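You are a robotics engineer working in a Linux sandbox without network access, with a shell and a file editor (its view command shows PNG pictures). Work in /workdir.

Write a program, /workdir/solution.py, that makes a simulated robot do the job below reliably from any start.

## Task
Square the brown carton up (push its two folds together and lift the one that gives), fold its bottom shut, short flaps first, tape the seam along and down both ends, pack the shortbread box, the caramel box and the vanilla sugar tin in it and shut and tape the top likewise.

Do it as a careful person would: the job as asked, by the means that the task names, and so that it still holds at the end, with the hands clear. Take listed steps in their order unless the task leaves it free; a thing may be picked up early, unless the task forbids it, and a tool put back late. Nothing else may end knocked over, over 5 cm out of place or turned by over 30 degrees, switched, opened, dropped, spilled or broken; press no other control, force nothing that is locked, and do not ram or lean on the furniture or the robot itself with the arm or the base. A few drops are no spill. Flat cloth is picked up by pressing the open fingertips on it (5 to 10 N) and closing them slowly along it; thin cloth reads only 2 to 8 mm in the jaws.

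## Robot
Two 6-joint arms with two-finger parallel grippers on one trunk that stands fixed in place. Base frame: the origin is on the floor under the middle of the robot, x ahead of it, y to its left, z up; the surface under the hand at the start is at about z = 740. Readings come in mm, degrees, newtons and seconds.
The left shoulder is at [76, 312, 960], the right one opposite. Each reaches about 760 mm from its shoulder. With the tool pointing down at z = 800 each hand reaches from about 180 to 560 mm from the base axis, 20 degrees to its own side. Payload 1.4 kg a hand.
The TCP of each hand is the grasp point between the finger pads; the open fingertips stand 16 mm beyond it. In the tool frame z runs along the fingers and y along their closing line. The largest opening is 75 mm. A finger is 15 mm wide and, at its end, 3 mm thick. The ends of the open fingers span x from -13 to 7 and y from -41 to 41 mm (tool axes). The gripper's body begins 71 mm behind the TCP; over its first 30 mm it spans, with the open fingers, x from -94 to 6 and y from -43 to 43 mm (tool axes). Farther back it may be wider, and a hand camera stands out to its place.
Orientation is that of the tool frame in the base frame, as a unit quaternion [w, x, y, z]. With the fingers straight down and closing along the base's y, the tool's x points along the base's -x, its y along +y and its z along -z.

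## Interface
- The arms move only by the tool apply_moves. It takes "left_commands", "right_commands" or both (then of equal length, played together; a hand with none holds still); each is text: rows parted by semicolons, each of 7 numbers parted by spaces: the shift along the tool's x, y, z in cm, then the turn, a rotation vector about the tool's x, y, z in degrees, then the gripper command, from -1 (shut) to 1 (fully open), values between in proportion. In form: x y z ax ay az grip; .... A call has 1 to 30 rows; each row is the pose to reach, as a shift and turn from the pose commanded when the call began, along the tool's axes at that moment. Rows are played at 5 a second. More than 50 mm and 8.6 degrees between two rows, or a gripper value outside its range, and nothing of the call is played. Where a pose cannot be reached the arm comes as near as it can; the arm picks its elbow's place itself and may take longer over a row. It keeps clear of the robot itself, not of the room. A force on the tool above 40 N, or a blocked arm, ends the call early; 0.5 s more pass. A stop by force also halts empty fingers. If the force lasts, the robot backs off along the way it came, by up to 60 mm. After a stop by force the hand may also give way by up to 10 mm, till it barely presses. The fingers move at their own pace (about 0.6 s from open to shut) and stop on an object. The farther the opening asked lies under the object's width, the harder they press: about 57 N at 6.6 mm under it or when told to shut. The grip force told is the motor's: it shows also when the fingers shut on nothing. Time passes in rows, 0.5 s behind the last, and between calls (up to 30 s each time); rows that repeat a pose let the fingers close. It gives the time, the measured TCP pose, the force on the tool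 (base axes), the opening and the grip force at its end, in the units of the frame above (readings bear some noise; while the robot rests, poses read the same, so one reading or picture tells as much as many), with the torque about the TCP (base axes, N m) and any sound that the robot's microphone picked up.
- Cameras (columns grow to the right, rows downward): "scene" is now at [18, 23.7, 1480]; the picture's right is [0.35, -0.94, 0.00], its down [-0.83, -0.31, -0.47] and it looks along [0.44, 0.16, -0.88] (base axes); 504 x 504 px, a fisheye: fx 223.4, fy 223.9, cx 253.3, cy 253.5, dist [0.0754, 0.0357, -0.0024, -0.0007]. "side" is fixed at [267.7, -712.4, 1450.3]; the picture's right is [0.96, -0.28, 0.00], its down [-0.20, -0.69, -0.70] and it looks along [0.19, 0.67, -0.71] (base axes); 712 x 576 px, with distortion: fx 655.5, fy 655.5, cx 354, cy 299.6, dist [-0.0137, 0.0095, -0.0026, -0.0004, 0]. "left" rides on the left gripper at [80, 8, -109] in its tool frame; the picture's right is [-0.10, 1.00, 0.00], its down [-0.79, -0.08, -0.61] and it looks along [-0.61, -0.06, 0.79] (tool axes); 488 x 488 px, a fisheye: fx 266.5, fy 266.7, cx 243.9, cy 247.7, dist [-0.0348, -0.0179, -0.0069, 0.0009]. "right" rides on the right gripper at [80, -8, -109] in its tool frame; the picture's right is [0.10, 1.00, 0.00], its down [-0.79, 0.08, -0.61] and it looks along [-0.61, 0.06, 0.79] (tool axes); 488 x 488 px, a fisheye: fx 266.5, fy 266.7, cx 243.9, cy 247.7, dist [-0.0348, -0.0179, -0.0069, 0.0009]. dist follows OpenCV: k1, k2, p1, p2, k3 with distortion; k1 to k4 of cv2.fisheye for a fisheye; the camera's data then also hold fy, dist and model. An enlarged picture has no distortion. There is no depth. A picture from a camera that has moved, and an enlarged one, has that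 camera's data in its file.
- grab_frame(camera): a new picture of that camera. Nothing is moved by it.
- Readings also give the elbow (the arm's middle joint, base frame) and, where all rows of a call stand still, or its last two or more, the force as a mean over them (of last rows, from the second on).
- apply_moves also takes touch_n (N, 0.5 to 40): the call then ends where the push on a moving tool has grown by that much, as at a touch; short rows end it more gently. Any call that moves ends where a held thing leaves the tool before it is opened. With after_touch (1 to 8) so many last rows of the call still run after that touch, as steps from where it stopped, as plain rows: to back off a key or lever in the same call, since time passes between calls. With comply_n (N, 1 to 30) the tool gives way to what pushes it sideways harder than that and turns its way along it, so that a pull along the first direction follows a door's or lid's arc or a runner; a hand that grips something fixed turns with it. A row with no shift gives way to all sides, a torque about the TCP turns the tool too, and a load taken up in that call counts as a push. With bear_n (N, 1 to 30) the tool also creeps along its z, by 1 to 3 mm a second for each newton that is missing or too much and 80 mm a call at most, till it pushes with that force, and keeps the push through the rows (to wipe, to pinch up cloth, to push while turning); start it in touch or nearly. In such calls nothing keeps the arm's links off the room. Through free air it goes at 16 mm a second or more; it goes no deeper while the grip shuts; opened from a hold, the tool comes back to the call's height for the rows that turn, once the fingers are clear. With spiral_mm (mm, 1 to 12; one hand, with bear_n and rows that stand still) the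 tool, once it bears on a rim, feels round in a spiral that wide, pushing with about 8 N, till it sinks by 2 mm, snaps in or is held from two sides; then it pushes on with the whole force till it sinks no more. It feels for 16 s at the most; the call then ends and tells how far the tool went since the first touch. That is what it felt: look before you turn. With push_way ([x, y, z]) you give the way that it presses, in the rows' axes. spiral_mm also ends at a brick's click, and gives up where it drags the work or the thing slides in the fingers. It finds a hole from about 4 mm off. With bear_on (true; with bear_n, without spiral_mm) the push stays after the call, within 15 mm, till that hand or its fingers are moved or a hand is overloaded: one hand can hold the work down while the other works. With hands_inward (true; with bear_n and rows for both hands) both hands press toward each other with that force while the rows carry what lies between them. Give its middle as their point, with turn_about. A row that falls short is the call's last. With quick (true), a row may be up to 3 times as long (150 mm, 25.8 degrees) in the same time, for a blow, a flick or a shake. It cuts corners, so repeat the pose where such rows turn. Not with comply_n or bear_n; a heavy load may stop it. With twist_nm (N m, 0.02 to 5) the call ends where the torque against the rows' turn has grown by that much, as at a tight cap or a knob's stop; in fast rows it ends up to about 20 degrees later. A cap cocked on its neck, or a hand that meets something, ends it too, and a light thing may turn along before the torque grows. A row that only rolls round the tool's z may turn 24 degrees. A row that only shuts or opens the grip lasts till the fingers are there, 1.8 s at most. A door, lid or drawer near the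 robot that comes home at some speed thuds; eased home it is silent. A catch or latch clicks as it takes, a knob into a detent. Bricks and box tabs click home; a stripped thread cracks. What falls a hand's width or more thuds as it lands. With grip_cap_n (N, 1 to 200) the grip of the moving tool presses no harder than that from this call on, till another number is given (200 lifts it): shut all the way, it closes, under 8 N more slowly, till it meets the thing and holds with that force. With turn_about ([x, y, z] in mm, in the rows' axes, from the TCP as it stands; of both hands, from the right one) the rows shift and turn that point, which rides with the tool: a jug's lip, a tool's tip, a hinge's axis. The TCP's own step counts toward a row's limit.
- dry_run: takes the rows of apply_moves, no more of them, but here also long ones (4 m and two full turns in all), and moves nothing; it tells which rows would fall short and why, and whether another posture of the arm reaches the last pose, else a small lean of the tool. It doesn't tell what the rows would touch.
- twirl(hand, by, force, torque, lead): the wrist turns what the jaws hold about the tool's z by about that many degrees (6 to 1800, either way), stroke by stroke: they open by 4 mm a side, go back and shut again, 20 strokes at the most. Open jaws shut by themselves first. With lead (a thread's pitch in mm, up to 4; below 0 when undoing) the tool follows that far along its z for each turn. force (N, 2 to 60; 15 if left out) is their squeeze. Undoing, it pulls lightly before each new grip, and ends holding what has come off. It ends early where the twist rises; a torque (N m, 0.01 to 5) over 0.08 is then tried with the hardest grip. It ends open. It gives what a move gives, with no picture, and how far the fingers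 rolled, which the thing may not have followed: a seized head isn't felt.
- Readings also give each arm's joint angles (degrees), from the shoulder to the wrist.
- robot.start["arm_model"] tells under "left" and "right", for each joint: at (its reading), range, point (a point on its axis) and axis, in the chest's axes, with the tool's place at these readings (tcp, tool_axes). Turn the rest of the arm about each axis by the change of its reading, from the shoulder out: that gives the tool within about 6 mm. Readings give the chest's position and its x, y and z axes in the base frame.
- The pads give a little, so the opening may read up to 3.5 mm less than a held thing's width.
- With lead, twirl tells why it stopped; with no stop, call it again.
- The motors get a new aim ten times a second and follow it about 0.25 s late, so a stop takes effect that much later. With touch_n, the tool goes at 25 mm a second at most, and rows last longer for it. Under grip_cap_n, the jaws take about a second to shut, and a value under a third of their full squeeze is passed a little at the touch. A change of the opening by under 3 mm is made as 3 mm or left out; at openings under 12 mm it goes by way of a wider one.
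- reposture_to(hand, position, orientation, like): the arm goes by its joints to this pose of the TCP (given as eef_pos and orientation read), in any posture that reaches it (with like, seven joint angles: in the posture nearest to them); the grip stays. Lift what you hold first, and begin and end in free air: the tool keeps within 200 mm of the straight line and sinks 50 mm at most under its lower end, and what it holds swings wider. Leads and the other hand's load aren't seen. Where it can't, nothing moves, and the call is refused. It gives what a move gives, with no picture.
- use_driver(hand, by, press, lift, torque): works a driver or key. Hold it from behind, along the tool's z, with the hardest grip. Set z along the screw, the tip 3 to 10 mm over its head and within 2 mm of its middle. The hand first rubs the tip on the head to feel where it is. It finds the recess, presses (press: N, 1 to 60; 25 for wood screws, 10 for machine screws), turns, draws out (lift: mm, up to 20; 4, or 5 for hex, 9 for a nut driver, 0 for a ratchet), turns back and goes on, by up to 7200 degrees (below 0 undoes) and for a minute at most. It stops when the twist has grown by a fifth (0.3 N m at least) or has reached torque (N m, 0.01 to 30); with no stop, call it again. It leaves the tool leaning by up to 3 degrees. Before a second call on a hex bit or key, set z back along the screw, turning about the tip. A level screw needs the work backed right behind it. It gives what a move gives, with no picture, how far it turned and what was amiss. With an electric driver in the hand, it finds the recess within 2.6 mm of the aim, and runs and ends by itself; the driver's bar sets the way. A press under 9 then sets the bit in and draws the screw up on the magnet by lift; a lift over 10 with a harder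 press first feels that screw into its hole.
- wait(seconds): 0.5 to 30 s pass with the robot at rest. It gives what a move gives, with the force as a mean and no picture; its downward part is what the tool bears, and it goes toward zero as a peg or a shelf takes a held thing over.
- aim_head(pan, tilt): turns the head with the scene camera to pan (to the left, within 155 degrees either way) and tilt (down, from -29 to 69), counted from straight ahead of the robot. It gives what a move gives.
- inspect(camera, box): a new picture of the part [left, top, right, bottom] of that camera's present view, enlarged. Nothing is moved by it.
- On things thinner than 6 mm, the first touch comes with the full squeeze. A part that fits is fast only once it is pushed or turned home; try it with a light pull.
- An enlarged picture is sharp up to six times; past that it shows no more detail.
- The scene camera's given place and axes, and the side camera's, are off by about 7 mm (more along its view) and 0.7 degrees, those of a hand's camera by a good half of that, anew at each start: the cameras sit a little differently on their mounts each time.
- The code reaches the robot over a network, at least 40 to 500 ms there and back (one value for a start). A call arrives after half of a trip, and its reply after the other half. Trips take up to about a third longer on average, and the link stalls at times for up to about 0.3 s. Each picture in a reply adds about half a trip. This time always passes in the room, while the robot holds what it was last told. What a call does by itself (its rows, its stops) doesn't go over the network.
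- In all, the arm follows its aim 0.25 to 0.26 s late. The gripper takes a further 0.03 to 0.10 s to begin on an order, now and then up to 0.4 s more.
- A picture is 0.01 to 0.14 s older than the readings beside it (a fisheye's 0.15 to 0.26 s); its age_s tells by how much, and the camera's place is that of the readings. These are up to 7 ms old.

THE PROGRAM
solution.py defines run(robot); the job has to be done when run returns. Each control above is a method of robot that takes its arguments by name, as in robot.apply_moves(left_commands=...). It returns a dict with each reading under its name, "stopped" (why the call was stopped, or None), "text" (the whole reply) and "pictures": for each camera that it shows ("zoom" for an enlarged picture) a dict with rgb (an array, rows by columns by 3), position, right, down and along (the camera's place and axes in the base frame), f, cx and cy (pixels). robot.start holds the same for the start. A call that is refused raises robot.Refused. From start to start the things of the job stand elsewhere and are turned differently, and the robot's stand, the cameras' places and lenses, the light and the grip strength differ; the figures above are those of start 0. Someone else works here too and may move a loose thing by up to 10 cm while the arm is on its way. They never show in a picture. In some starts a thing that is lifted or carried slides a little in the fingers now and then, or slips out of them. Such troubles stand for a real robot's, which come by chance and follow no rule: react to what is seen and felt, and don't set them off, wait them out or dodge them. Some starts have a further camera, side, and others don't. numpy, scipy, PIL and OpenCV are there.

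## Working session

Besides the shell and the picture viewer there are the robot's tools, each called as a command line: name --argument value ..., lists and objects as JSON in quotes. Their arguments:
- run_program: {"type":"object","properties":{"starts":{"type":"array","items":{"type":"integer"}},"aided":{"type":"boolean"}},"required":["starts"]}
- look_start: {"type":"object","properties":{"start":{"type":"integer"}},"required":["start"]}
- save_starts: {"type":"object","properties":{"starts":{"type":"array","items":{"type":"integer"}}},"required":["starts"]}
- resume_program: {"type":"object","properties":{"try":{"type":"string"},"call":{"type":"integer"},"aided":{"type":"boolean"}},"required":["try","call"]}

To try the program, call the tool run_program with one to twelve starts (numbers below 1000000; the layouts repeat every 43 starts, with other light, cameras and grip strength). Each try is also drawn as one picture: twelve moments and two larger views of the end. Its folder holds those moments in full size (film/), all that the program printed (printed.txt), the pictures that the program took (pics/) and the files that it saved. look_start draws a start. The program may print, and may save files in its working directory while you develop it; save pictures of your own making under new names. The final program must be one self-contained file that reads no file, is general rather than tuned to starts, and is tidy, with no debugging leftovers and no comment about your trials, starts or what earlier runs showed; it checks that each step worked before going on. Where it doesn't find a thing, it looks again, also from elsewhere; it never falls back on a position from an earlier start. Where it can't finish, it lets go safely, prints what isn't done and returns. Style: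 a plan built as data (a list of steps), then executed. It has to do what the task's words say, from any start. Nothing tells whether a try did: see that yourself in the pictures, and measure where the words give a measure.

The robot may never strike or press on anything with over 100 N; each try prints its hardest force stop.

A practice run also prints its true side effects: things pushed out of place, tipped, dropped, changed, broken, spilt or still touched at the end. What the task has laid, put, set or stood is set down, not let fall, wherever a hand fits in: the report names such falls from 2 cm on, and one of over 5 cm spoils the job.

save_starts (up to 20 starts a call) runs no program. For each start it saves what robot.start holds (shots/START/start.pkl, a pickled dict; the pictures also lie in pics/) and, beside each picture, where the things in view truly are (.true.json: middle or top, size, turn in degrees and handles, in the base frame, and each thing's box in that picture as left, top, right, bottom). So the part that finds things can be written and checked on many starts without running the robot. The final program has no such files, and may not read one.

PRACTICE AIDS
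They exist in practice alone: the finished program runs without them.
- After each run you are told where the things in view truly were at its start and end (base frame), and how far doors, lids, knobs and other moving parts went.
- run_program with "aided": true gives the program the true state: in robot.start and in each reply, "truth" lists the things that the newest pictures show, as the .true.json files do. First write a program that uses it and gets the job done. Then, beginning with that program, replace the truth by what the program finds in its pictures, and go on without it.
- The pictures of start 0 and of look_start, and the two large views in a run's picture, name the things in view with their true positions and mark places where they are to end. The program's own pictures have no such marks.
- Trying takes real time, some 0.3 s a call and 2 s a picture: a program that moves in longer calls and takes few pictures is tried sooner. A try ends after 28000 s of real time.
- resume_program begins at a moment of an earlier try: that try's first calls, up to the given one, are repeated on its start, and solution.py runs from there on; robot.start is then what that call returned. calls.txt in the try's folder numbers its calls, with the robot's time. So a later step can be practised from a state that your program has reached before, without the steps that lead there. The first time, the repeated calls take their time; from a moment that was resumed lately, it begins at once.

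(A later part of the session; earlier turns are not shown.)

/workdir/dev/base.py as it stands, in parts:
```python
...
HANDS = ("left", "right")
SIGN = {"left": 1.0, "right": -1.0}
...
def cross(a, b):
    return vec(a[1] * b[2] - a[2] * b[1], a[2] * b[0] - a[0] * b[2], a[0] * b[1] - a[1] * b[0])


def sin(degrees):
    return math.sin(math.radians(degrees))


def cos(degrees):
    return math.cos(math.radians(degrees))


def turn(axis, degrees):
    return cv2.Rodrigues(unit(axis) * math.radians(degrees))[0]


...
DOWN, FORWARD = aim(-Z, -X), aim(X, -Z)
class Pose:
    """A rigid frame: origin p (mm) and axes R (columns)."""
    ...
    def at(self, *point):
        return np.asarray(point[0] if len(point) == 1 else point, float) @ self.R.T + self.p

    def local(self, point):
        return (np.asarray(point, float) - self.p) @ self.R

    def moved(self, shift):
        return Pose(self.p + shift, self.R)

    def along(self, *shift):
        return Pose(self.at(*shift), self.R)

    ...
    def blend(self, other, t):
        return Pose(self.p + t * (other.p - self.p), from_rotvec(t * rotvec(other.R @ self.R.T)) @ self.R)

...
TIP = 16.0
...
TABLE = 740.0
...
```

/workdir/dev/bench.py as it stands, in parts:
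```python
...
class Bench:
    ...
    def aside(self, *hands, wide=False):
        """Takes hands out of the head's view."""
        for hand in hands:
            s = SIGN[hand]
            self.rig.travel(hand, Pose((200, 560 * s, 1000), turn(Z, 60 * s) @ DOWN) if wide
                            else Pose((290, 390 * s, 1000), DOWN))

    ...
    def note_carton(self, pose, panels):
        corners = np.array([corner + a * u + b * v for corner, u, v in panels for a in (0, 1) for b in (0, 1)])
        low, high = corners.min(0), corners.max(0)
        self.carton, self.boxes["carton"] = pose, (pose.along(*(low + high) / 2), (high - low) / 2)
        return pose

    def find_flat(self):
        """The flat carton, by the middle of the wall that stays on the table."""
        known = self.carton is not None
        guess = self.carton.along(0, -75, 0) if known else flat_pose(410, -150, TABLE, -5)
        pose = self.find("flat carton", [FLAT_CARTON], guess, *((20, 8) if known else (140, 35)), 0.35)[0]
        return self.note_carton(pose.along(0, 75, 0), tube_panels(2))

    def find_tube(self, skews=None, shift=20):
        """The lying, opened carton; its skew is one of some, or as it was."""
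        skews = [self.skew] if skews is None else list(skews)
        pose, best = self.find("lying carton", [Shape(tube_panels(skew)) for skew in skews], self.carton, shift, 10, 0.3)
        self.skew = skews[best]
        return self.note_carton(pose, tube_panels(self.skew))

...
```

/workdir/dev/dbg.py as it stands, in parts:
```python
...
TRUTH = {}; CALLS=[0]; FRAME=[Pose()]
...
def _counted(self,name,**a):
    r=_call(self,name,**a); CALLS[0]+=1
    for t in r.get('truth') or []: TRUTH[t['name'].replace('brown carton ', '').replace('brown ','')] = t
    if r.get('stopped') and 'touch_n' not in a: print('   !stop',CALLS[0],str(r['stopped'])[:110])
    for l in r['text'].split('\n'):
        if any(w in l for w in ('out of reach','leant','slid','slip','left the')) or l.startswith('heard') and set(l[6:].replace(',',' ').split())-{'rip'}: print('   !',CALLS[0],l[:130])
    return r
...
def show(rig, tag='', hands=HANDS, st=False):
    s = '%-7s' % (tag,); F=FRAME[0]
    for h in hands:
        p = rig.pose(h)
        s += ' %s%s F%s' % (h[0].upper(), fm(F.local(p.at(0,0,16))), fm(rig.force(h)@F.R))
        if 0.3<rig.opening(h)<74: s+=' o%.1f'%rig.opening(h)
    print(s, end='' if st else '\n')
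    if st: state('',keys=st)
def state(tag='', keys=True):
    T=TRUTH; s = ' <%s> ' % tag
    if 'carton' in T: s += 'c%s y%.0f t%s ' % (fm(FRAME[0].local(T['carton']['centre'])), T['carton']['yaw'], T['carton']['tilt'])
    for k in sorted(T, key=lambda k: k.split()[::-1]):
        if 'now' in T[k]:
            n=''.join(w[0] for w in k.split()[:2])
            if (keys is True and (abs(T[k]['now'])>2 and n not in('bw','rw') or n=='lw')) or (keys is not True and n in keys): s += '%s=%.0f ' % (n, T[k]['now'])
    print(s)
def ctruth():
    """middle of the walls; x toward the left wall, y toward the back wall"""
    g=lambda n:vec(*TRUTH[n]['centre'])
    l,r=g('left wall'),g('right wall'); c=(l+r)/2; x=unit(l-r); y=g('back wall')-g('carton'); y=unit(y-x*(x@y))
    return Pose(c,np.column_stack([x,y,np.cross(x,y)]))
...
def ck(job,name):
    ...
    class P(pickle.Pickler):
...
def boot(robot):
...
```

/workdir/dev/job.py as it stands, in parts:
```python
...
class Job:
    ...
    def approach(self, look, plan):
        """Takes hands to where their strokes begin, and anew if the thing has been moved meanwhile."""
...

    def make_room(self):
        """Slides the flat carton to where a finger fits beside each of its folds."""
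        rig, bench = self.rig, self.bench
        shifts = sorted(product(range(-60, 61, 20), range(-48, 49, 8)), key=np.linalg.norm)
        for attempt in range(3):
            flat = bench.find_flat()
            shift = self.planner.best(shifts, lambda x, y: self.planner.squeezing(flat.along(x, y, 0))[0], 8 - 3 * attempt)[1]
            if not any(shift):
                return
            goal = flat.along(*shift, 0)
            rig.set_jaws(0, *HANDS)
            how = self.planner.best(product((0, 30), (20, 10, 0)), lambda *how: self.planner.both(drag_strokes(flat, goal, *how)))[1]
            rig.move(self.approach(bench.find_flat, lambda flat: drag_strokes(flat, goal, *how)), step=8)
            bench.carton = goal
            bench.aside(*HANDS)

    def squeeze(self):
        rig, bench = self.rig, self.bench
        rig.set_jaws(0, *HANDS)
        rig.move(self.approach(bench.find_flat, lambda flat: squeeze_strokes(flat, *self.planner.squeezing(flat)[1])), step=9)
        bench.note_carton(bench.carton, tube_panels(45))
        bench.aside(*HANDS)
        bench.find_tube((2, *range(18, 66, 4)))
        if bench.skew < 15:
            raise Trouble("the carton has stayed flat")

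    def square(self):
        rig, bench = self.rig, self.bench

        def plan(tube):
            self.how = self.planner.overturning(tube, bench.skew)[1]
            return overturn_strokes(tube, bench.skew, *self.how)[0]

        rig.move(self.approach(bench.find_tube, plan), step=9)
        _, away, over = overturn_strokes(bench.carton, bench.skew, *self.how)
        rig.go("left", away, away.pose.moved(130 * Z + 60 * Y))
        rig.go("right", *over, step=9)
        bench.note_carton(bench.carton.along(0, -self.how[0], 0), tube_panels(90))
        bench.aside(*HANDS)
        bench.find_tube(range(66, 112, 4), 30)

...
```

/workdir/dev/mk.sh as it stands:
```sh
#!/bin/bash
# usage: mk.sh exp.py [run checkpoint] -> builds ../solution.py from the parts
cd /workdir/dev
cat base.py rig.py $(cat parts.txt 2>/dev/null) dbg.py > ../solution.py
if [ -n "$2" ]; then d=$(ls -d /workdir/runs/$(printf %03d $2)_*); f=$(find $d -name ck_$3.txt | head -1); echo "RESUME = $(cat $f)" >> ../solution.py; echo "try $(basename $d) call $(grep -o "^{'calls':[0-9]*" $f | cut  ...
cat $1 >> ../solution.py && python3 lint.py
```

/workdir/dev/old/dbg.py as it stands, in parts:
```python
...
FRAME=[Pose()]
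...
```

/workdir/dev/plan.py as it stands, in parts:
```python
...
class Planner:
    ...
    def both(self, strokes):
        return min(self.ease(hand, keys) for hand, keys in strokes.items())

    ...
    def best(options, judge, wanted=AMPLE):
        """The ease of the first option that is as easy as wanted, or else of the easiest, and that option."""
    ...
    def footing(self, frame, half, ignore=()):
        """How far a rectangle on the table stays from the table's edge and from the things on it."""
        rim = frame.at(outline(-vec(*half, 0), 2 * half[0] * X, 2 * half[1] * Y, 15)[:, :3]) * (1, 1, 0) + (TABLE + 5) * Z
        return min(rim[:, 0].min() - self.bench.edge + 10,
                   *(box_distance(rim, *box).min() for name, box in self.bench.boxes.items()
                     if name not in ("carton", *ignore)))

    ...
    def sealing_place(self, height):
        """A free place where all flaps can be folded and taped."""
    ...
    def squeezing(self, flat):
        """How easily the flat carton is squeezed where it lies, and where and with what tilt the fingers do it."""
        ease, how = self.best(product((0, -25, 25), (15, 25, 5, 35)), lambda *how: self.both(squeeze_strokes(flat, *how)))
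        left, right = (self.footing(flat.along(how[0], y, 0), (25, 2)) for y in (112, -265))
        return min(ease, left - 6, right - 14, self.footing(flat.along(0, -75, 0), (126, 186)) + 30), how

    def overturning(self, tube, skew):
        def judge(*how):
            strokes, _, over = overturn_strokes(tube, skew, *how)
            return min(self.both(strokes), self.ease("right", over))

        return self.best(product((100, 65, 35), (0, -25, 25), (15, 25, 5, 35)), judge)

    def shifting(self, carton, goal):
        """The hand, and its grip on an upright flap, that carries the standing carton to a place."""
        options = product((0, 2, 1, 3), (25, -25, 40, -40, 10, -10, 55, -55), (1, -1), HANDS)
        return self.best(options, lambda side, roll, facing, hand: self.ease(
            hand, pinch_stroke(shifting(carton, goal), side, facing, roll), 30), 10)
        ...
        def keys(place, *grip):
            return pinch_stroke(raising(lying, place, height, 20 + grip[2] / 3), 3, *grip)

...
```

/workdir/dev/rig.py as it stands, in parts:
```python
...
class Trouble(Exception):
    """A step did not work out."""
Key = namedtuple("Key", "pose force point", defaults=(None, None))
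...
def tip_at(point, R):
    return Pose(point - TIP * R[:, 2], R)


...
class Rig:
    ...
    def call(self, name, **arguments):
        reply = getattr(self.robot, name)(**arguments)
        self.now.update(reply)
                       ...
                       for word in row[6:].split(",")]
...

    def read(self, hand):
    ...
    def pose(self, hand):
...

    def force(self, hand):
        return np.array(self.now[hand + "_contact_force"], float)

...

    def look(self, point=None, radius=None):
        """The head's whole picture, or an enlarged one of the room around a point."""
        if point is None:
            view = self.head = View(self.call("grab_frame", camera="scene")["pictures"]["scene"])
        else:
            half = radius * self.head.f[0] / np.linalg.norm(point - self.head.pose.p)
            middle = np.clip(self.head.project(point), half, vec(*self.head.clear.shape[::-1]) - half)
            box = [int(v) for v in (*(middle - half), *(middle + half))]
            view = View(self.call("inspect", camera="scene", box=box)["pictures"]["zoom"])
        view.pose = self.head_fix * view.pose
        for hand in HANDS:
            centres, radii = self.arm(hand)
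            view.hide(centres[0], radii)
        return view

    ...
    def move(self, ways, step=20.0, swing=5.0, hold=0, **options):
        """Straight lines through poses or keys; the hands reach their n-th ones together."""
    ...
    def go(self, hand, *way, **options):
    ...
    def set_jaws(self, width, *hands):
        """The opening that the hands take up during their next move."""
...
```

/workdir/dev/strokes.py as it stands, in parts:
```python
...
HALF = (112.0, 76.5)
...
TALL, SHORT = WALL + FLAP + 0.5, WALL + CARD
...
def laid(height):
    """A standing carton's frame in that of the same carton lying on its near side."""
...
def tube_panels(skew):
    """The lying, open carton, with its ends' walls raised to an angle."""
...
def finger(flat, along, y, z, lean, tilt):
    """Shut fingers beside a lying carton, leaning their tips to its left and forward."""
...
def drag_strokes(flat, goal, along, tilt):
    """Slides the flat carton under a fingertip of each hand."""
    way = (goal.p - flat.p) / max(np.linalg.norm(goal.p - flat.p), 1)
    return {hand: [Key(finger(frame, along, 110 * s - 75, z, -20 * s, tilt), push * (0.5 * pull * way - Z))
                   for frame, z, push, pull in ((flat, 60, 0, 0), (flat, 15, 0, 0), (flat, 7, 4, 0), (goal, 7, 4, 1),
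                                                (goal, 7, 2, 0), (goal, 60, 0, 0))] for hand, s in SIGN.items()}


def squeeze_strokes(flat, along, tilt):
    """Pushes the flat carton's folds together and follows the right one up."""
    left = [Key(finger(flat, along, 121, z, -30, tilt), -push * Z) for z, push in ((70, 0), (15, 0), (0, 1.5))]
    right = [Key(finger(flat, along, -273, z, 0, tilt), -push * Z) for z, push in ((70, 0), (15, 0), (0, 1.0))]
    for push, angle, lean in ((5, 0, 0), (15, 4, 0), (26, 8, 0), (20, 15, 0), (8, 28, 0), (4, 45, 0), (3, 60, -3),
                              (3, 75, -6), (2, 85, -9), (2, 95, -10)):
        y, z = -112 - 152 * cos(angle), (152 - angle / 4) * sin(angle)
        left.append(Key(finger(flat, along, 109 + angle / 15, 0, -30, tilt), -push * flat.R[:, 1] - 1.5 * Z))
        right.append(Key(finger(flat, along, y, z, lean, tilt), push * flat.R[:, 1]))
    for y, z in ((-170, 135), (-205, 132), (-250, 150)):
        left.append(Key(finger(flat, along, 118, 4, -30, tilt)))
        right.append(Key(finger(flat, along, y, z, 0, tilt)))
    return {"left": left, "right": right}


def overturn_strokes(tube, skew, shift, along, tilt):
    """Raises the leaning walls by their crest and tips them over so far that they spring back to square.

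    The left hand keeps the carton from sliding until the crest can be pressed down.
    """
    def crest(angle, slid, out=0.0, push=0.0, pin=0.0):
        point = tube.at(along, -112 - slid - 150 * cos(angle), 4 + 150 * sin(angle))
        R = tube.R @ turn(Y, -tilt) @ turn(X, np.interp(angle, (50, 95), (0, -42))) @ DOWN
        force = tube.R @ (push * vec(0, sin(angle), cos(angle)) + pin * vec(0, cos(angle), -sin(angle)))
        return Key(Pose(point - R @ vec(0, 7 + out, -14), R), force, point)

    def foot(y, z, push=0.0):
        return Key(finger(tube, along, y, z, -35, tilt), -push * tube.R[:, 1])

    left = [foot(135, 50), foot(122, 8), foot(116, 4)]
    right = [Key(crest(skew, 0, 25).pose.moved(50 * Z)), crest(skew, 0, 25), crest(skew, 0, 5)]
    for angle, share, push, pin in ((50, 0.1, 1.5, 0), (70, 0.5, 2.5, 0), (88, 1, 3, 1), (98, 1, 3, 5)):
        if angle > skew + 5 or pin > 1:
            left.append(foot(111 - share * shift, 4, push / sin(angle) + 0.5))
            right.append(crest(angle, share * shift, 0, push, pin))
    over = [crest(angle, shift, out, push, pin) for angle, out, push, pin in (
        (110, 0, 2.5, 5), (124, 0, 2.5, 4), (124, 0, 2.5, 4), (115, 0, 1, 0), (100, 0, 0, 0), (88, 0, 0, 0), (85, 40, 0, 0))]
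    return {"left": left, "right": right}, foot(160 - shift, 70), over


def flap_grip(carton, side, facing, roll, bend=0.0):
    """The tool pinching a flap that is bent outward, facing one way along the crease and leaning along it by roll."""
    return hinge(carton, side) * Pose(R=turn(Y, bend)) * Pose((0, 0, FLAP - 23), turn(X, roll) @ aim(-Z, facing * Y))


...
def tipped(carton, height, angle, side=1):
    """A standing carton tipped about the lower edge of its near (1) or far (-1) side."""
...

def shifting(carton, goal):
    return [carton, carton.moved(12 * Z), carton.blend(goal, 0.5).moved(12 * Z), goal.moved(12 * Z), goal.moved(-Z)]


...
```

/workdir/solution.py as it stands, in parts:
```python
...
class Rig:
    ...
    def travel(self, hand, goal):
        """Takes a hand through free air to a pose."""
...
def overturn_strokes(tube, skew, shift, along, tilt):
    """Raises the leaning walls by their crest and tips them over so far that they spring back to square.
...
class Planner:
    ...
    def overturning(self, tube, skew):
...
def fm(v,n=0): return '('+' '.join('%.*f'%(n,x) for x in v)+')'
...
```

```bash
cd /workdir/dev; python3 - <<'E'
s=open('strokes.py').read()
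a=s.index('def squeeze_strokes'); b=s.index('def overturn_strokes')
s=s[:a]+'''def beside_fold(flat, hand, gap, z, along, tilt):
    return finger(flat, along, *((HALF[0] + gap, z, -18) if hand == "left" else (-265 - gap, z, 0)), tilt)


def squeeze_strokes(flat, along, tilt):
    """Pushes the flat carton's folds together and follows the right one up."""
    left, right = ([Key(beside_fold(flat, hand, -25, 60, along, tilt))] for hand in HANDS)
    for push, angle, lean in ((4, 0, 0), (9, 1, 0), (15, 4, 0), (21, 6, 0), (26, 8, 0), (20, 15, 0), (8, 28, 0), (4, 45, 0),
                              (3, 60, -3), (3, 75, -6), (2, 85, -9), (2, 95, -10)):
        y, z = -112 - 152 * cos(angle), (152 - angle / 4) * sin(angle)
        left.append(Key(finger(flat, along, 111 + angle / 20, 0, -18 - angle / 6, tilt), -push * flat.R[:, 1] - 4 * Z))
        right.append(Key(finger(flat, along, y, z, lean, tilt), push * flat.R[:, 1] - max(0, 3 - angle) * Z))
    for y, z in ((-170, 135), (-205, 132), (-250, 150)):
        left.append(Key(finger(flat, along, 118, 4, -30, tilt)))
        right.append(Key(finger(flat, along, y, z, 0, tilt)))
    return {"left": left, "right": right}


'''+s[b:]
s=s.replace("(0.5 * pull * way - Z)","(0.7 * pull * way - Z)").replace("(flat, 7, 4, 0), (goal, 7, 4, 1)","(flat, 3, 4, 0), (goal, 3, 4, 1)").replace("(goal, 7, 2, 0)","(goal, 3, 2, 0)")
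open('strokes.py','w').write(s)
s=open('plan.py').read()
s=s.replace("left - 6, right - 14,","left - 8, right - 6,")
open('plan.py','w').write(s)
s=open('rig.py').read()
s=s.replace('''    def force(self, hand):''','''    def tip(self, hand):
        return self.pose(hand).at(0, 0, TIP)

    def force(self, hand):''')
s=s.replace('''    def look(self, point''','''    def correct(self, hand, shift):
        """Takes the hand to lie by a shift off where it was thought to be."""
        self.bias[hand].base = self.bias[hand].base.moved(shift)
        self.sent[hand] = self.sent[hand].moved(shift)

    def look(self, point''')
open('rig.py','w').write(s)
s=open('job.py').read()
a=s.index('    def make_room'); b=s.index('    def square')
s=s[:a]+'''    def make_room(self):
        """Slides the flat carton to where a finger fits beside each of its folds."""
        rig, bench, planner = self.rig, self.bench, self.planner
        flat = bench.find_flat()
        shifts = sorted(product(range(-60, 61, 20), range(-48, 49, 4)), key=np.linalg.norm)
        ease, shift = planner.best(shifts, lambda x, y: planner.squeezing(flat.along(x, y, 0))[0], 9)
        goal = flat.along(*shift, 0)
        for attempt in range(3):
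            if planner.squeezing(flat)[0] > min(ease, 9) - 4:
                return
            how = planner.best(product((0, 30), (20, 10, 0)), lambda *how: planner.both(drag_strokes(flat, goal, *how)))[1]
            rig.set_jaws(0, *HANDS)
            rig.move(self.approach(bench.find_flat, lambda flat: drag_strokes(flat, goal, *how)), step=6)
            bench.carton = goal
            bench.aside(*HANDS)
            flat = bench.find_flat()

    def plant(self, hand, flat, how):
        """Sets a fingertip on the table beside a fold; it is there when it stands lower than on the carton."""
        def touch(gap):
            self.rig.go(hand, self.rig.sent[hand].moved(max(0, TABLE + 25 - self.rig.tip(hand)[2]) * Z),
                        beside_fold(flat, hand, gap, 22, *how), step=12)
            self.rig.go(hand, Key(beside_fold(flat, hand, gap, -4, *how), -4 * Z), step=6, hold=1)
            show(self.rig,'touch',[hand])
            return self.rig.tip(hand)[2]

        top = touch(-25)
        for gap in (8, 13, 4, 19, 0):
            level = touch(gap)
            if level < top - 3.5:
                return self.rig.correct(hand, (TABLE - level) * Z)
        raise Trouble("no room for a finger beside the carton's %s fold" % hand)

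    def squeeze(self):
        rig, bench = self.rig, self.bench
        rig.set_jaws(0, *HANDS)
        how = self.planner.squeezing(bench.find_flat())[1]
        strokes = self.approach(bench.find_flat, lambda flat: squeeze_strokes(flat, *how))
        FRAME[0]=bench.carton
        for hand in HANDS:
            self.plant(hand, bench.carton, how)
        for stage in range(1, 7):
            rig.move({hand: keys[stage:stage + 1] for hand, keys in strokes.items()}, step=8)
            show(rig,'s%d'%stage,st=True)
            left, right = (bench.carton.local(rig.tip(hand)) for hand in HANDS)
            if left[1] - right[1] < 352 or left[2] > 7:
                raise Trouble("a finger has slipped off its fold")
        rig.move({hand: keys[7:] for hand, keys in strokes.items()}, step=9)
        bench.note_carton(bench.carton, tube_panels(45))
        bench.aside(*HANDS)
        bench.find_tube((2, *range(18, 66, 4)))
        if bench.skew < 15:
            raise Trouble("the carton has stayed flat")

'''+s[b:]
open('job.py','w').write(s)
E
cat > e.py <<'E'
def run(robot):
    job=boot(robot); rig,b=job.rig,job.bench
    print(job.planner.squeezing(b.carton)); job.squeeze(); state('squeezed %d'%b.skew); ck(job,'squeezed')
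    job.square(); state('square %d'%b.skew); ck(job,'square')
E
./mk.sh e.py 59 dragged
```

```text
try 059_start2 call 93
built
```

resume_program --try "059_start2" --call 93 --aided true

```text
start 2: the program ran to its end; ended at 316 s after 34 calls; force stops 0; side effects: none; picture: runs/060_start2/film.png
truly, at the start (base frame, mm): brown carton middle [352.0, -149.0, 742.0], turned -92.0 degrees; shortbread box middle [535.0, 68.0, 769.0], turned 85.0 degrees; brown carton inside top [307.0, -147.0, 818.0], turned -92.0 degrees; caramel box middle [430.0, 73.0, 766.0], turned 90.0 degrees; vanilla sugar tin middle [325.0, 89.0, 768.0], turned 94.0 degrees; brown carton left bottom flap middle [268.0, -110.0, 748.0], turned to 0.0 degrees (shut 90.0, open 0.0); brown carton front bottom flap middle [263.0, -145.0, 742.0], turned to 0.0 degrees (shut 90.0, open 0.0); brown carton left wall middle [353.0, -114.0, 748.0], turned to 2.0 degrees (shut 90.0, open 0.0); brown carton back bottom flap middle [257.0, -295.0, 751.0], turned to 0.0 degrees (shut 90.0, open 0.0); brown carton back wall middle [345.0, -299.0, 751.0], turned to 178.0 degrees (shut 90.0, open 0.0); brown carton left top flap middle [438.0, -117.0, 748.0], turned to 0.0 degrees (shut 90.0, open 0.0); brown carton front top flap middle [441.0, -153.0, 742.0], turned to 0.0 degrees (shut 90.0, open 0.0); brown carton back top flap middle [434.0, -302.0, 751.0], turned to 0.0 degrees (shut 90.0, open 0.0); sweets board middle [430.0, 73.0, 744.0], turned 90.0 degrees; red tape gun middle [343.0, -512.0, 778.0], turned 4.0 degrees
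truly, at the end (base frame, mm): brown carton middle [364.0, -243.0, 742.0], turned -92.0 degrees; shortbread box middle [535.0, 68.0, 769.0], turned 85.0 degrees; brown carton inside top [319.0, -242.0, 818.0], turned -92.0 degrees; caramel box middle [430.0, 73.0, 766.0], turned 90.0 degrees; vanilla sugar tin middle [325.0, 89.0, 768.0], turned 94.0 degrees; brown carton back bottom flap middle [273.0, -294.0, 885.0], turned to 0.0 degrees (shut 90.0, open 0.0); brown carton back wall middle [362.0, -297.0, 885.0], turned to 111.2 degrees (shut 90.0, open 0.0); brown carton right bottom flap middle [274.0, -379.0, 813.0], turned to 0.0 degrees (shut 90.0, open 0.0); brown carton right wall middle [358.0, -382.0, 813.0], turned to 68.8 degrees (shut 90.0, open 0.0); brown carton back top flap middle [450.0, -301.0, 885.0], turned to 0.0 degrees (shut 90.0, open 0.0); red tape gun middle [343.0, -512.0, 778.0], turned 4.0 degrees; tape board middle [355.0, -514.0, 744.0], turned -91.0 degrees; brown carton left bottom flap middle [282.0, -156.0, 814.0], turned to 0.0 degrees (shut 90.0, open 0.0); brown carton front bottom flap middle [275.0, -240.0, 742.0], turned to 0.3 degrees (shut 90.0, open 0.0); brown carton left wall middle [367.0, -159.0, 814.0], turned to 68.8 degrees (shut 90.0, open 0.0); brown carton left top flap middle [452.0, -162.0, 814.0], turned to 0.0 degrees (shut 90.0, open 0.0)
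truly, parts that move: brown carton left bottom flap turns from 90 (shut) to 0 (open) degrees: 0 at the start, 0 to 0 on the way, 0 at the end; brown carton front bottom flap turns from 90 (shut) to 0 (open) degrees: 0 at the start, 0 to 0.3 on the way, 0.3 at the end; brown carton left wall turns from 90 (shut) to 0 (open) degrees: 2 at the start, 2 to 102.6 on the way, 68.8 at the end; brown carton back bottom flap turns from 90 (shut) to 0 (open) degrees: 0 at the start, 0 to 0 on the way, 0 at the end; brown carton back wall turns from 90 (shut) to 0 (open) degrees: 178 at the start, 77.4 to 178 on the way, 111.2 at the end; brown carton left top flap turns from 90 (shut) to 0 (open) degrees: 0 at the start, 0 to 0 on the way, 0 at the end; brown carton front top flap turns from 90 (shut) to 0 (open) degrees: 0 at the start, 0 to 0.1 on the way, 0.1 at the end; brown carton back top flap turns from 90 (shut) to 0 (open) degrees: 0 at the start, 0 to 0 on the way, 0 at the end
(np.float64(1.3890118700097105), (-25, 15))
  see flat cart (362 -215 -2) sc 0.65 k0 err (-0.6 -1.0 0.6)
  see flat cart (362 -215 -2) sc 0.65 k0 err (-0.6 -1.0 0.6)
  see flat cart (362 -215 -2) sc 0.66 k0 err (-0.6 -1.0 0.8)
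touch   L(-32 95 0) F(-1 3 9)
touch   L(-32 126 -7) F(-0 0 5)
touch   R(-31 -238 -0) F(-2 -0 9)
touch   R(-32 -269 -8) F(-2 0 1)
s1      L(-30 110 0) F(-2 6 6) R(-32 -264 0) F(-1 -5 5) <> c(5 -2 2) y-94 t0 lw=2 
s2      L(-31 108 1) F(-0 9 5) R(-33 -262 -0) F(-1 -10 1) <> c(5 -2 2) y-94 t0 lw=2 
s3      L(-31 106 2) F(-1 15 6) R(-29 -260 9) F(-1 -14 1) <> c(6 -1 4) y-94 t1 lw=2 
s4      L(-32 104 4) F(-3 21 4) R(-27 -258 15) F(1 -21 -0) <> c(7 -1 2) y-93 t0 lw=8 
s5      L(-32 103 4) F(-1 25 4) R(-27 -256 22) F(1 -25 2) <> c(7 -1 2) y-93 t0 lw=10 
s6      L(-32 105 3) F(-2 19 5) R(-27 -253 39) F(-2 -18 3) <> c(6 -1 2) y-93 t0 lw=17 
  see lying car (372 -135 -4) sc 0.55 k7 err (-1.0 2.7 -0.1)
 <squeezed 42> c(8 2 2) y-94 t0 lw=40 
ck squeezed 117
  see lying car (373 -135 -4) sc 0.55 k0 err (-0.4 2.7 -0.2)
  plan overturning ('3', (100, 0, 35))
  see lying car (373 -135 -4) sc 0.54 k0 err (-0.4 2.7 -0.2)
  see lying car (364 -238 -2) sc 0.49 k1 err (-0.2 5.2 -0.4)
 <square 70> c(4 -103 2) y-92 t0 lw=69 
ck square 127
```

```bash
cd /workdir; awk '/^def run/{f=1} f' runs/025_start14/solution.py | head -24; cut -c1-150 runs/025_start14/printed.txt | head -12; cd dev; cat > e.py <<'E'
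def run(robot):
    job=boot(robot); rig,b=job.rig,job.bench
    how=job.planner.overturning(b.carton,b.skew)[1]; FRAME[0]=b.carton
    K,away,over=overturn_strokes(b.carton,b.skew,*how)
    for h in HANDS: rig.travel(h,K[h][0].pose)
    for i in range(1,len(K['left'])): rig.move({h:[K[h][i]] for h in HANDS},step=9); print(fm(b.carton.local(K['right'][i].pose.at(0,0,16))),end=''); show(rig,'',st=True)
    rig.go("left", away, away.pose.moved(130 * Z + 60 * Y))
    for k in over: rig.go('right',k,step=9);  print(fm(b.carton.local(k.pose.at(0,0,16))),end=''); show(rig,'',['right'],st=True)
E
./mk.sh e.py 60 squeezed
```

```text
def run(robot):
    rig,W=boot(robot); C=FRAME[0]; zl,zr=W['zl'],W['zr']; e=C.R[:,1]; L=-35
    def tip(y, z, lean, x=0):
        R = C.R @ turn(X, lean) @ DOWN
        return Pose(C.at(x, y, z) - 16 * R[:, 2], R)
    rig.look('scene')
    def cr(a,sh=0,out=0,f=0,n=0):
        l=np.interp(a,[50,95],[0,-42]); s,c=math.sin(math.radians(a)),math.cos(math.radians(a))
        Q=C.at(0,-112-sh-150*c,zr+4+150*s)
        R=C.R@turn(X,l)@DOWN
        P=Pose(Q-R@vec(0,7+out,-14),R)
        force=C.R@(f*vec(0,s,c)+n*vec(0,c,-s))
        return pressing('right',P,force,Q)
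    rig.move(right=[cr(33,0,25).moved(60*Z),cr(33,0,25),cr(33,0,5)],left=[tip(116,zl+4,L)],step=12); show(rig,'in',st=True)
    for a,sh,f,n in ((50,10,1.5,0),(70,50,2.5,0),(88,100,3,1),(98,100,3,5)):
        rig.move(right=cr(a,sh,f=f,n=n),left=pressing('left',tip(111-sh,zl+4,L),-(f/math.sin(math.radians(a))+0.5)*e),step=8); show(rig,'%d'%a,st=True)
    if truth(rig)['left wall']['now']<80: return
    rig.go('left',[tip(60,40,L),tip(200,220,L)]); state(rig,'left off')
    for a,f,n in ((110,3,5),(125,3,4),(140,3,2),(150,3,0)):
        rig.go('right',cr(a,100,f=f,n=n),step=8); show(rig,'%d'%a,['right'],st=True)
    rig.go('right',[cr(a,100,f=f) for a,f in ((135,2),(120,1),(105,0),(90,0))]+[cr(85,100,out=40)],step=8); state(rig,'free')
    ck(rig,'square',W)
in      L(-2 114 -4) d(-2 -2 -3) F(-0 0 0) R(-4 -252 55) d(-4 -2 1) F(-1 -0 -1) <> c(-1 2 2) y-101 t0 lw=32 
50      L(-1 100 -1) d(1 9 -4) F(2 3 -1) R(-5 -229 88) d(-6 -9 -1) F(-1 -4 0) dr(-2 1 0) <> c(-1 -6 2) y-102 t0 lw=41 
70      L(-3 59 -3) d(-2 11 -7) F(0 2 -1) dr(2 0 0) R(-1 -230 121) d(-3 -11 4) F(-1 -3 1) dr(-2 1 0) <> c(1 -47 2) y-100 t0 lw=63 
88      L(-5 11 -2) d(-4 14 -8) F(-0 2 -2) dr(3 1 0) R(-0 -239 135) d(-4 -13 10) F(-1 -3 2) dr(-3 1 1) <> c(3 -95 2) y-98 t0 lw=80 
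98      L(-2 10 -2) d(-2 13 -8) F(1 2 -1) dr(3 1 1) R(9 -204 135) d(2 -7 24) F(-8 -4 15) dr(-0 -0 4) <> c(10 -96 2) y-96 t0 ft=1 lw=95 
 <left off> c(10 -96 2) y-95 t0 ft=1 lw=95 
110     R(15 -166 100) d(8 4 -3) F(-3 -5 1) dr(2 -2 1) <> c(18 -94 2) y-94 t0 ft=1 lw=121 
125     R(32 -118 76) d(14 9 0) F(-4 -6 3) dr(4 -3 1) <> c(32 -79 2) y-90 t0 lw=135 
140     R(66 -64 73) d(37 21 31) F(-4 -9 14) dr(7 -8 3) <> c(59 -32 2) y-83 t0 lw=135 
150     R(88 -30 72) d(52 28 54) F(-3 -9 17) dr(9 -12 4) <> c(73 -4 2) y-80 t0 lw=135 
 <free> c(37 -41 2) y-84 t0 lw=90 
ck square 32
try 060_start2 call 117
built
```

resume_program --try "060_start2" --call 117 --aided true

```text
start 2: the program ran to its end; ended at 307 s after 16 calls; force stops 0; side effects: none; picture: runs/061_start2/film.png
truly, at the start (base frame, mm): brown carton middle [352.0, -149.0, 742.0], turned -92.0 degrees; shortbread box middle [535.0, 68.0, 769.0], turned 85.0 degrees; brown carton inside top [307.0, -147.0, 818.0], turned -92.0 degrees; caramel box middle [430.0, 73.0, 766.0], turned 90.0 degrees; vanilla sugar tin middle [325.0, 89.0, 768.0], turned 94.0 degrees; brown carton left bottom flap middle [268.0, -110.0, 748.0], turned to 0.0 degrees (shut 90.0, open 0.0); brown carton front bottom flap middle [263.0, -145.0, 742.0], turned to 0.0 degrees (shut 90.0, open 0.0); brown carton left wall middle [353.0, -114.0, 748.0], turned to 2.0 degrees (shut 90.0, open 0.0); brown carton back bottom flap middle [257.0, -295.0, 751.0], turned to 0.0 degrees (shut 90.0, open 0.0); brown carton back wall middle [345.0, -299.0, 751.0], turned to 178.0 degrees (shut 90.0, open 0.0); brown carton left top flap middle [438.0, -117.0, 748.0], turned to 0.0 degrees (shut 90.0, open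 0.0); brown carton front top flap middle [441.0, -153.0, 742.0], turned to 0.0 degrees (shut 90.0, open 0.0); brown carton back top flap middle [434.0, -302.0, 751.0], turned to 0.0 degrees (shut 90.0, open 0.0); sweets board middle [430.0, 73.0, 744.0], turned 90.0 degrees; red tape gun middle [343.0, -512.0, 778.0], turned 4.0 degrees
truly, at the end (base frame, mm): brown carton middle [365.0, -242.0, 742.0], turned -93.0 degrees; shortbread box middle [535.0, 68.0, 769.0], turned 85.0 degrees; brown carton inside top [320.0, -240.0, 818.0], turned -93.0 degrees; caramel box middle [430.0, 73.0, 766.0], turned 90.0 degrees; vanilla sugar tin middle [325.0, 89.0, 768.0], turned 94.0 degrees; brown carton right bottom flap middle [272.0, -368.0, 816.0], turned to 0.0 degrees (shut 90.0, open 0.0); brown carton back wall middle [362.0, -280.0, 891.0], turned to 104.8 degrees (shut 90.0, open 0.0); brown carton back bottom flap middle [274.0, -275.0, 891.0], turned to 0.0 degrees (shut 90.0, open 0.0); brown carton back top flap middle [451.0, -285.0, 891.0], turned to 0.0 degrees (shut 90.0, open 0.0); red tape gun middle [343.0, -512.0, 778.0], turned 4.0 degrees; brown carton left wall middle [370.0, -150.0, 817.0], turned to 75.2 degrees (shut 90.0, open 0.0); tape board middle [355.0, -514.0, 744.0], turned -91.0 degrees; brown carton left bottom flap middle [285.0, -145.0, 817.0], turned to 0.0 degrees (shut 90.0, open 0.0); brown carton left top flap middle [455.0, -155.0, 817.0], turned to 0.0 degrees (shut 90.0, open 0.0); sweets board middle [430.0, 73.0, 744.0], turned 90.0 degrees; brown carton front bottom flap middle [276.0, -237.0, 742.0], turned to 0.3 degrees (shut 90.0, open 0.0)
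truly, parts that move: brown carton left bottom flap turns from 90 (shut) to 0 (open) degrees: 0 at the start, 0 to 0 on the way, 0 at the end; brown carton front bottom flap turns from 90 (shut) to 0 (open) degrees: 0 at the start, 0 to 0.3 on the way, 0.3 at the end; brown carton left wall turns from 90 (shut) to 0 (open) degrees: 2 at the start, 2 to 130.4 on the way, 75.2 at the end; brown carton back bottom flap turns from 90 (shut) to 0 (open) degrees: 0 at the start, 0 to 0 on the way, 0 at the end; brown carton back wall turns from 90 (shut) to 0 (open) degrees: 178 at the start, 49.6 to 178 on the way, 104.8 at the end; brown carton left top flap turns from 90 (shut) to 0 (open) degrees: 0 at the start, 0 to 0 on the way, 0 at the end; brown carton front top flap turns from 90 (shut) to 0 (open) degrees: 0 at the start, 0 to 0.1 on the way, 0.1 at the end; brown carton back top flap turns from 90 (shut) to 0 (open) degrees: 0 at the start, 0 to 0 on the way, 0 at the end
  plan overturning ('3', (100, 0, 35))
(17 -255 80)        L(-1 122 10) F(-1 1 1) R(18 -256 81) F(1 -1 0) <> c(1 -3 2) y-94 t0 lw=40 
(17 -235 80)        L(-2 116 5) F(-1 1 0) R(17 -236 80) F(0 -1 1) <> c(1 -3 2) y-94 t0 lw=40 
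(17 -225 94)        L(-0 99 9) F(-0 3 2) R(24 -230 99) F(-0 -3 0) <> c(4 -12 2) y-93 t0 lw=49 
(15 -230 124)        L(3 58 13) F(-1 4 1) R(26 -228 132) F(-1 -2 1) <> c(7 -54 2) y-92 t0 lw=72 
(12 -240 137)        L(1 7 12) F(0 3 1) R(20 -236 143) F(-1 -2 4) <> c(5 -108 2) y-92 t0 lw=92 
(10 -216 138)        L(1 7 11) F(-0 3 -0) R(15 -221 143) F(2 -4 5) <> c(5 -110 2) y-93 t0 lw=100 
(10 -186 131)        R(13 -182 126) F(1 -0 3) <> c(3 -108 2) y-92 t0 lw=117 
(10 -153 114)        R(7 -153 106) F(-0 -1 2) <> c(1 -107 2) y-93 t0 lw=130 
(10 -153 114)        R(7 -153 106) F(-0 -1 0) <> c(1 -107 2) y-93 t0 lw=130 
(10 -174 126)        R(10 -170 124) F(0 1 -0) <> c(1 -107 2) y-93 t0 lw=121 
(10 -211 137)        R(12 -211 139) F(0 0 0) <> c(1 -107 2) y-93 t0 lw=105 
(12 -240 137)        R(15 -240 142) F(3 1 2) <> c(1 -107 2) y-93 t0 lw=92 
(-0 -281 154)        R(0 -279 153) F(0 0 1) <> c(1 -107 2) y-93 t0 lw=75
```

```bash
cd /workdir/dev; python3 - <<'E'
s=open('strokes.py').read()
a=s.index('    def foot(y, z, push'); b=s.index('def flap_grip')
s=s[:a]+'''    def foot(y, z, lean=-30, push=0.0):
        return Key(finger(tube, along, y, z, lean, tilt), -push * tube.R[:, 1] - (push > 0) * Z)

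    left = [foot(135, 50), foot(122, 8), foot(116, 3)]
    right = [Key(crest(skew, 0, 25).pose.moved(50 * Z)), crest(skew, 0, 25), crest(skew, 0, 5)]
    for angle, share, push, pin in ((50, 0.1, 1.5, 0), (70, 0.5, 2.5, 0), (88, 1, 3, 1), (100, 1, 3, 7)):
        if angle > skew + 5 or pin > 1:
            left.append(foot(111 - share * shift, 2, min(-30, -0.45 * angle), push / sin(angle) + 0.5))
            right.append(crest(angle, share * shift, 0, push, pin))
    over = [crest(angle, shift, out, push, pin) for angle, out, push, pin in (
        (112, 0, 2.5, 6), (128, 0, 3, 4), (115, 0, 1, 0), (100, 0, 0, 0), (88, 0, 0, 0), (85, 40, 0, 0))]
    return {"left": left, "right": right}, foot(135 - shift, 90, -45), over


def clamp_strokes(path, spot, lean, tilt, follow, roll):
    """Clamps the carton's ends between the fingertips and takes it along a path, on which it pivots between them."""
    strokes = {}
    for hand, s in SIGN.items():
        def key(share, pose, gap, push, lift=0.0):
            seam = pose.R[:, 0]
            R = np.column_stack([cross(seam, Z), seam, Z]) @ turn(Y, share * follow - tilt) @ turn(X, -s * lean)
            return Key(tip_at(pose.at(s * (HALF[0] + 3 + gap), *spot) + lift * Z, R @ turn(Z, s * roll) @ DOWN), -s * push * seam)

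        strokes[hand] = [key(0, path[0], 35, 0, 70), key(0, path[0], 15, 0), key(0, path[0], 0, 1),
                         *(key(share, pose, 0, 6) for share, pose in zip(np.linspace(0, 1, len(path)), path)),
                         key(1, path[-1], 2, 0), key(1, path[-1], 30, 0, 10)]
    return strokes


'''+s[b:]
open('strokes.py','w').write(s)
s=open('plan.py').read()
a=s.index('    def overturning'); b=s.index('    def shifting')
s=s[:a]+'''    def overturning(self, tube, skew):
        """How far to slide the leaning carton while tipping it over, and where and with what tilt the fingers do it."""
        def judge(shift, *how):
            strokes, away, over = overturn_strokes(tube, skew, shift, *how)
            room = self.footing(tube.along(0, 22 - shift, 0), (126, HALF[0] + 22))
            return min(room + 10, self.both(strokes), self.ease("left", [away]), self.ease("right", over))

        shifts = sorted((100, 65, 35, 0), key=lambda shift: abs(tube.p[1] - shift + 160))
        return self.best(product(shifts, (0, -25, 25), (15, 25, 5, 35)), judge, 8)

'''+s[b:]
open('plan.py','w').write(s)
s=open('job.py').read()
s=s.replace('''        rig.go("left", away, away.pose.moved(130 * Z + 60 * Y))
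        rig.go("right", *over, step=9)
''','''        state('up')
        rig.go("left", away, away.pose.moved(130 * Z + 60 * Y))
        state('left off')
        rig.go("right", *over[:2], step=7)
        rig.call("wait", seconds=15)
        state('over')
        rig.go("right", *over[2:], step=9)
''').replace("            show(self.rig,'touch',[hand])\n","").replace("            show(rig,'s%d'%stage,st=True)\n","")
open('job.py','w').write(s)
E
cat >> dbg.py <<'E'
def tip_angle():
    c=ctruth(); return c
def cstate(tag=''):
    c=ctruth(); x=c.R[:,0]; f=cross(x,Z); print('   <%s> mid%s head %.0f roll %.0f ang %.0f lw %.0f'%(tag,fm(c.p),math.degrees(math.atan2(x[1],x[0])),math.degrees(math.asin(x[2])),math.degrees(math.atan2(c.R[:,1]@f,c.R[2,1])),TRUTH['left wall']['now']))
E
cat > e.py <<'E'
def run(robot):
    job=boot(robot); rig,b=job.rig,job.bench
    job.square(); state('square %d'%b.skew); ck(job,'square'); FRAME[0]=Pose()
    G=job.planner.sealing_place(TALL); lying=b.carton; P=job.planner
    risen=tipped(lying*laid(TALL),TALL,-90)
    path=[tipped(risen.blend(G,sh),TALL,90-a).moved(l*Z) for a,sh,l in ((0,0,0),(20,.1,0),(40,.3,0),(60,.6,0),(80,.9,5),(90,1,8),(90,1,0))]
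    e,how=P.best(product((45,55),(20,35,5),(0,),(15,0,-15,40,-40)),lambda *how:P.both(clamp_strokes(path,(58,-14),*how))); print(e,how)
    K=clamp_strokes(path,(58,-14),*how)
    for h in HANDS: rig.travel(h,K[h][0].pose)
    for i in range(1,len(K['left'])):
        rig.move({h:[K[h][i]] for h in HANDS},step=9); show(rig,str(i)); rig.look() if i>2 else 0; cstate()
    ck(job,'up')
E
./mk.sh e.py 60 squeezed
```

```text
try 060_start2 call 117
built
```

resume_program --try "060_start2" --call 117 --aided true

```text
start 2: the program crashed; ended at 290 s after 5 calls; force stops 1, the hardest at 40 N; side effects: parcel left is still touched; parcel back is still touched; picture: runs/062_start2/film.png
truly, at the start (base frame, mm): brown carton middle [352.0, -149.0, 742.0], turned -92.0 degrees; shortbread box middle [535.0, 68.0, 769.0], turned 85.0 degrees; brown carton inside top [307.0, -147.0, 818.0], turned -92.0 degrees; caramel box middle [430.0, 73.0, 766.0], turned 90.0 degrees; vanilla sugar tin middle [325.0, 89.0, 768.0], turned 94.0 degrees; brown carton left bottom flap middle [268.0, -110.0, 748.0], turned to 0.0 degrees (shut 90.0, open 0.0); brown carton front bottom flap middle [263.0, -145.0, 742.0], turned to 0.0 degrees (shut 90.0, open 0.0); brown carton left wall middle [353.0, -114.0, 748.0], turned to 2.0 degrees (shut 90.0, open 0.0); brown carton back bottom flap middle [257.0, -295.0, 751.0], turned to 0.0 degrees (shut 90.0, open 0.0); brown carton back wall middle [345.0, -299.0, 751.0], turned to 178.0 degrees (shut 90.0, open 0.0); brown carton left top flap middle [438.0, -117.0, 748.0], turned to 0.0 degrees (shut 90.0, open 0.0); brown carton front top flap middle [441.0, -153.0, 742.0], turned to 0.0 degrees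 (shut 90.0, open 0.0); brown carton back top flap middle [434.0, -302.0, 751.0], turned to 0.0 degrees (shut 90.0, open 0.0); sweets board middle [430.0, 73.0, 744.0], turned 90.0 degrees; red tape gun middle [343.0, -512.0, 778.0], turned 4.0 degrees
truly, at the end (base frame, mm): brown carton middle [373.0, -189.0, 742.0], turned -95.0 degrees; shortbread box middle [535.0, 68.0, 769.0], turned 85.0 degrees; brown carton inside top [329.0, -186.0, 818.0], turned -95.0 degrees; caramel box middle [430.0, 73.0, 766.0], turned 90.0 degrees; vanilla sugar tin middle [325.0, 89.0, 768.0], turned 94.0 degrees; brown carton left wall middle [382.0, -91.0, 818.0], turned to 79.9 degrees (shut 90.0, open 0.0); brown carton right wall middle [363.0, -314.0, 817.0], turned to 79.9 degrees (shut 90.0, open 0.0); brown carton left bottom flap middle [297.0, -84.0, 818.0], turned to 0.0 degrees (shut 90.0, open 0.0); brown carton right bottom flap middle [278.0, -307.0, 817.0], turned to 0.0 degrees (shut 90.0, open 0.0); brown carton back wall middle [371.0, -215.0, 893.0], turned to 100.1 degrees (shut 90.0, open 0.0); brown carton left top flap middle [466.0, -98.0, 818.0], turned to 0.0 degrees (shut 90.0, open 0.0); brown carton back bottom flap middle [283.0, -208.0, 893.0], turned to 0.0 degrees (shut 90.0, open 0.0); brown carton front bottom flap middle [285.0, -182.0, 742.0], turned to 0.3 degrees (shut 90.0, open 0.0); sweets board middle [430.0, 73.0, 744.0], turned 90.0 degrees; brown carton back top flap middle [460.0, -223.0, 893.0], turned to 0.0 degrees (shut 90.0, open 0.0); brown carton front top flap middle [462.0, -197.0, 742.0], turned to 0.1 degrees (shut 90.0, open 0.0)
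truly, parts that move: brown carton left bottom flap turns from 90 (shut) to 0 (open) degrees: 0 at the start, 0 to 0 on the way, 0 at the end; brown carton front bottom flap turns from 90 (shut) to 0 (open) degrees: 0 at the start, 0 to 0.3 on the way, 0.3 at the end; brown carton left wall turns from 90 (shut) to 0 (open) degrees: 2 at the start, 2 to 79.9 on the way, 79.9 at the end; brown carton back bottom flap turns from 90 (shut) to 0 (open) degrees: 0 at the start, 0 to 0 on the way, 0 at the end; brown carton back wall turns from 90 (shut) to 0 (open) degrees: 178 at the start, 100.1 to 178 on the way, 100.1 at the end; brown carton left top flap turns from 90 (shut) to 0 (open) degrees: 0 at the start, 0 to 0 on the way, 0 at the end; brown carton front top flap turns from 90 (shut) to 0 (open) degrees: 0 at the start, 0 to 0.1 on the way, 0.1 at the end; brown carton back top flap turns from 90 (shut) to 0 (open) degrees: 0 at the start, 0 to 0 on the way, 0 at the end
  see lying car (373 -135 -4) sc 0.54 k0 err (-0.4 2.7 -0.2)
  plan overturning ('6', (65, -25, 15))
  see lying car (373 -135 -4) sc 0.55 k0 err (-0.4 2.7 -0.2)
   !stop 122 stopped in row 22 (left hand): the force on the tool passed its limit at 40 N (the readings are from after the
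Traceback (most recent call last):
  File "solution.py", line 1630, in run
    job.square(); state('square %d'%b.skew); ck(job,'square'); FRAME[0]=Pose()
    ~~~~~~~~~~^^
  File "solution.py", line 1495, in square
    rig.move(self.approach(bench.find_tube, plan), step=9)
    ~~~~~~~~^^^^^^^^^^^^^^^^^^^^^^^^^^^^^^^^^^^^^^^^^^^^^^
  File "solution.py", line 458, in move
    raise Trouble("a move was stopped: %s" % stopped)
<run_path>.Trouble: a move was stopped: stopped in row 22 (left hand): the force on the tool passed its limit at 40 N (the readings are from after the stop); the commanded pose is now the measured one
```

```bash
cd /workdir/dev; python3 - <<'E'
s=open('strokes.py').read()
s=s.replace("-push * tube.R[:, 1] - (push > 0) * Z)","-push * tube.R[:, 1])").replace("foot(122, 8), foot(116, 3)]","foot(124, 10), foot(117, 6)]").replace("foot(111 - share * shift, 2, min","foot(111 - share * shift, 7, min")
open('strokes.py','w').write(s)
s=open('dbg.py').read()
s=s.replace("str(r['stopped'])[:110])","str(r['stopped'])[:70]); show(self,'',st=True)")
open('dbg.py','w').write(s)
E
./mk.sh e.py 60 squeezed
```

```text
try 060_start2 call 117
built
```

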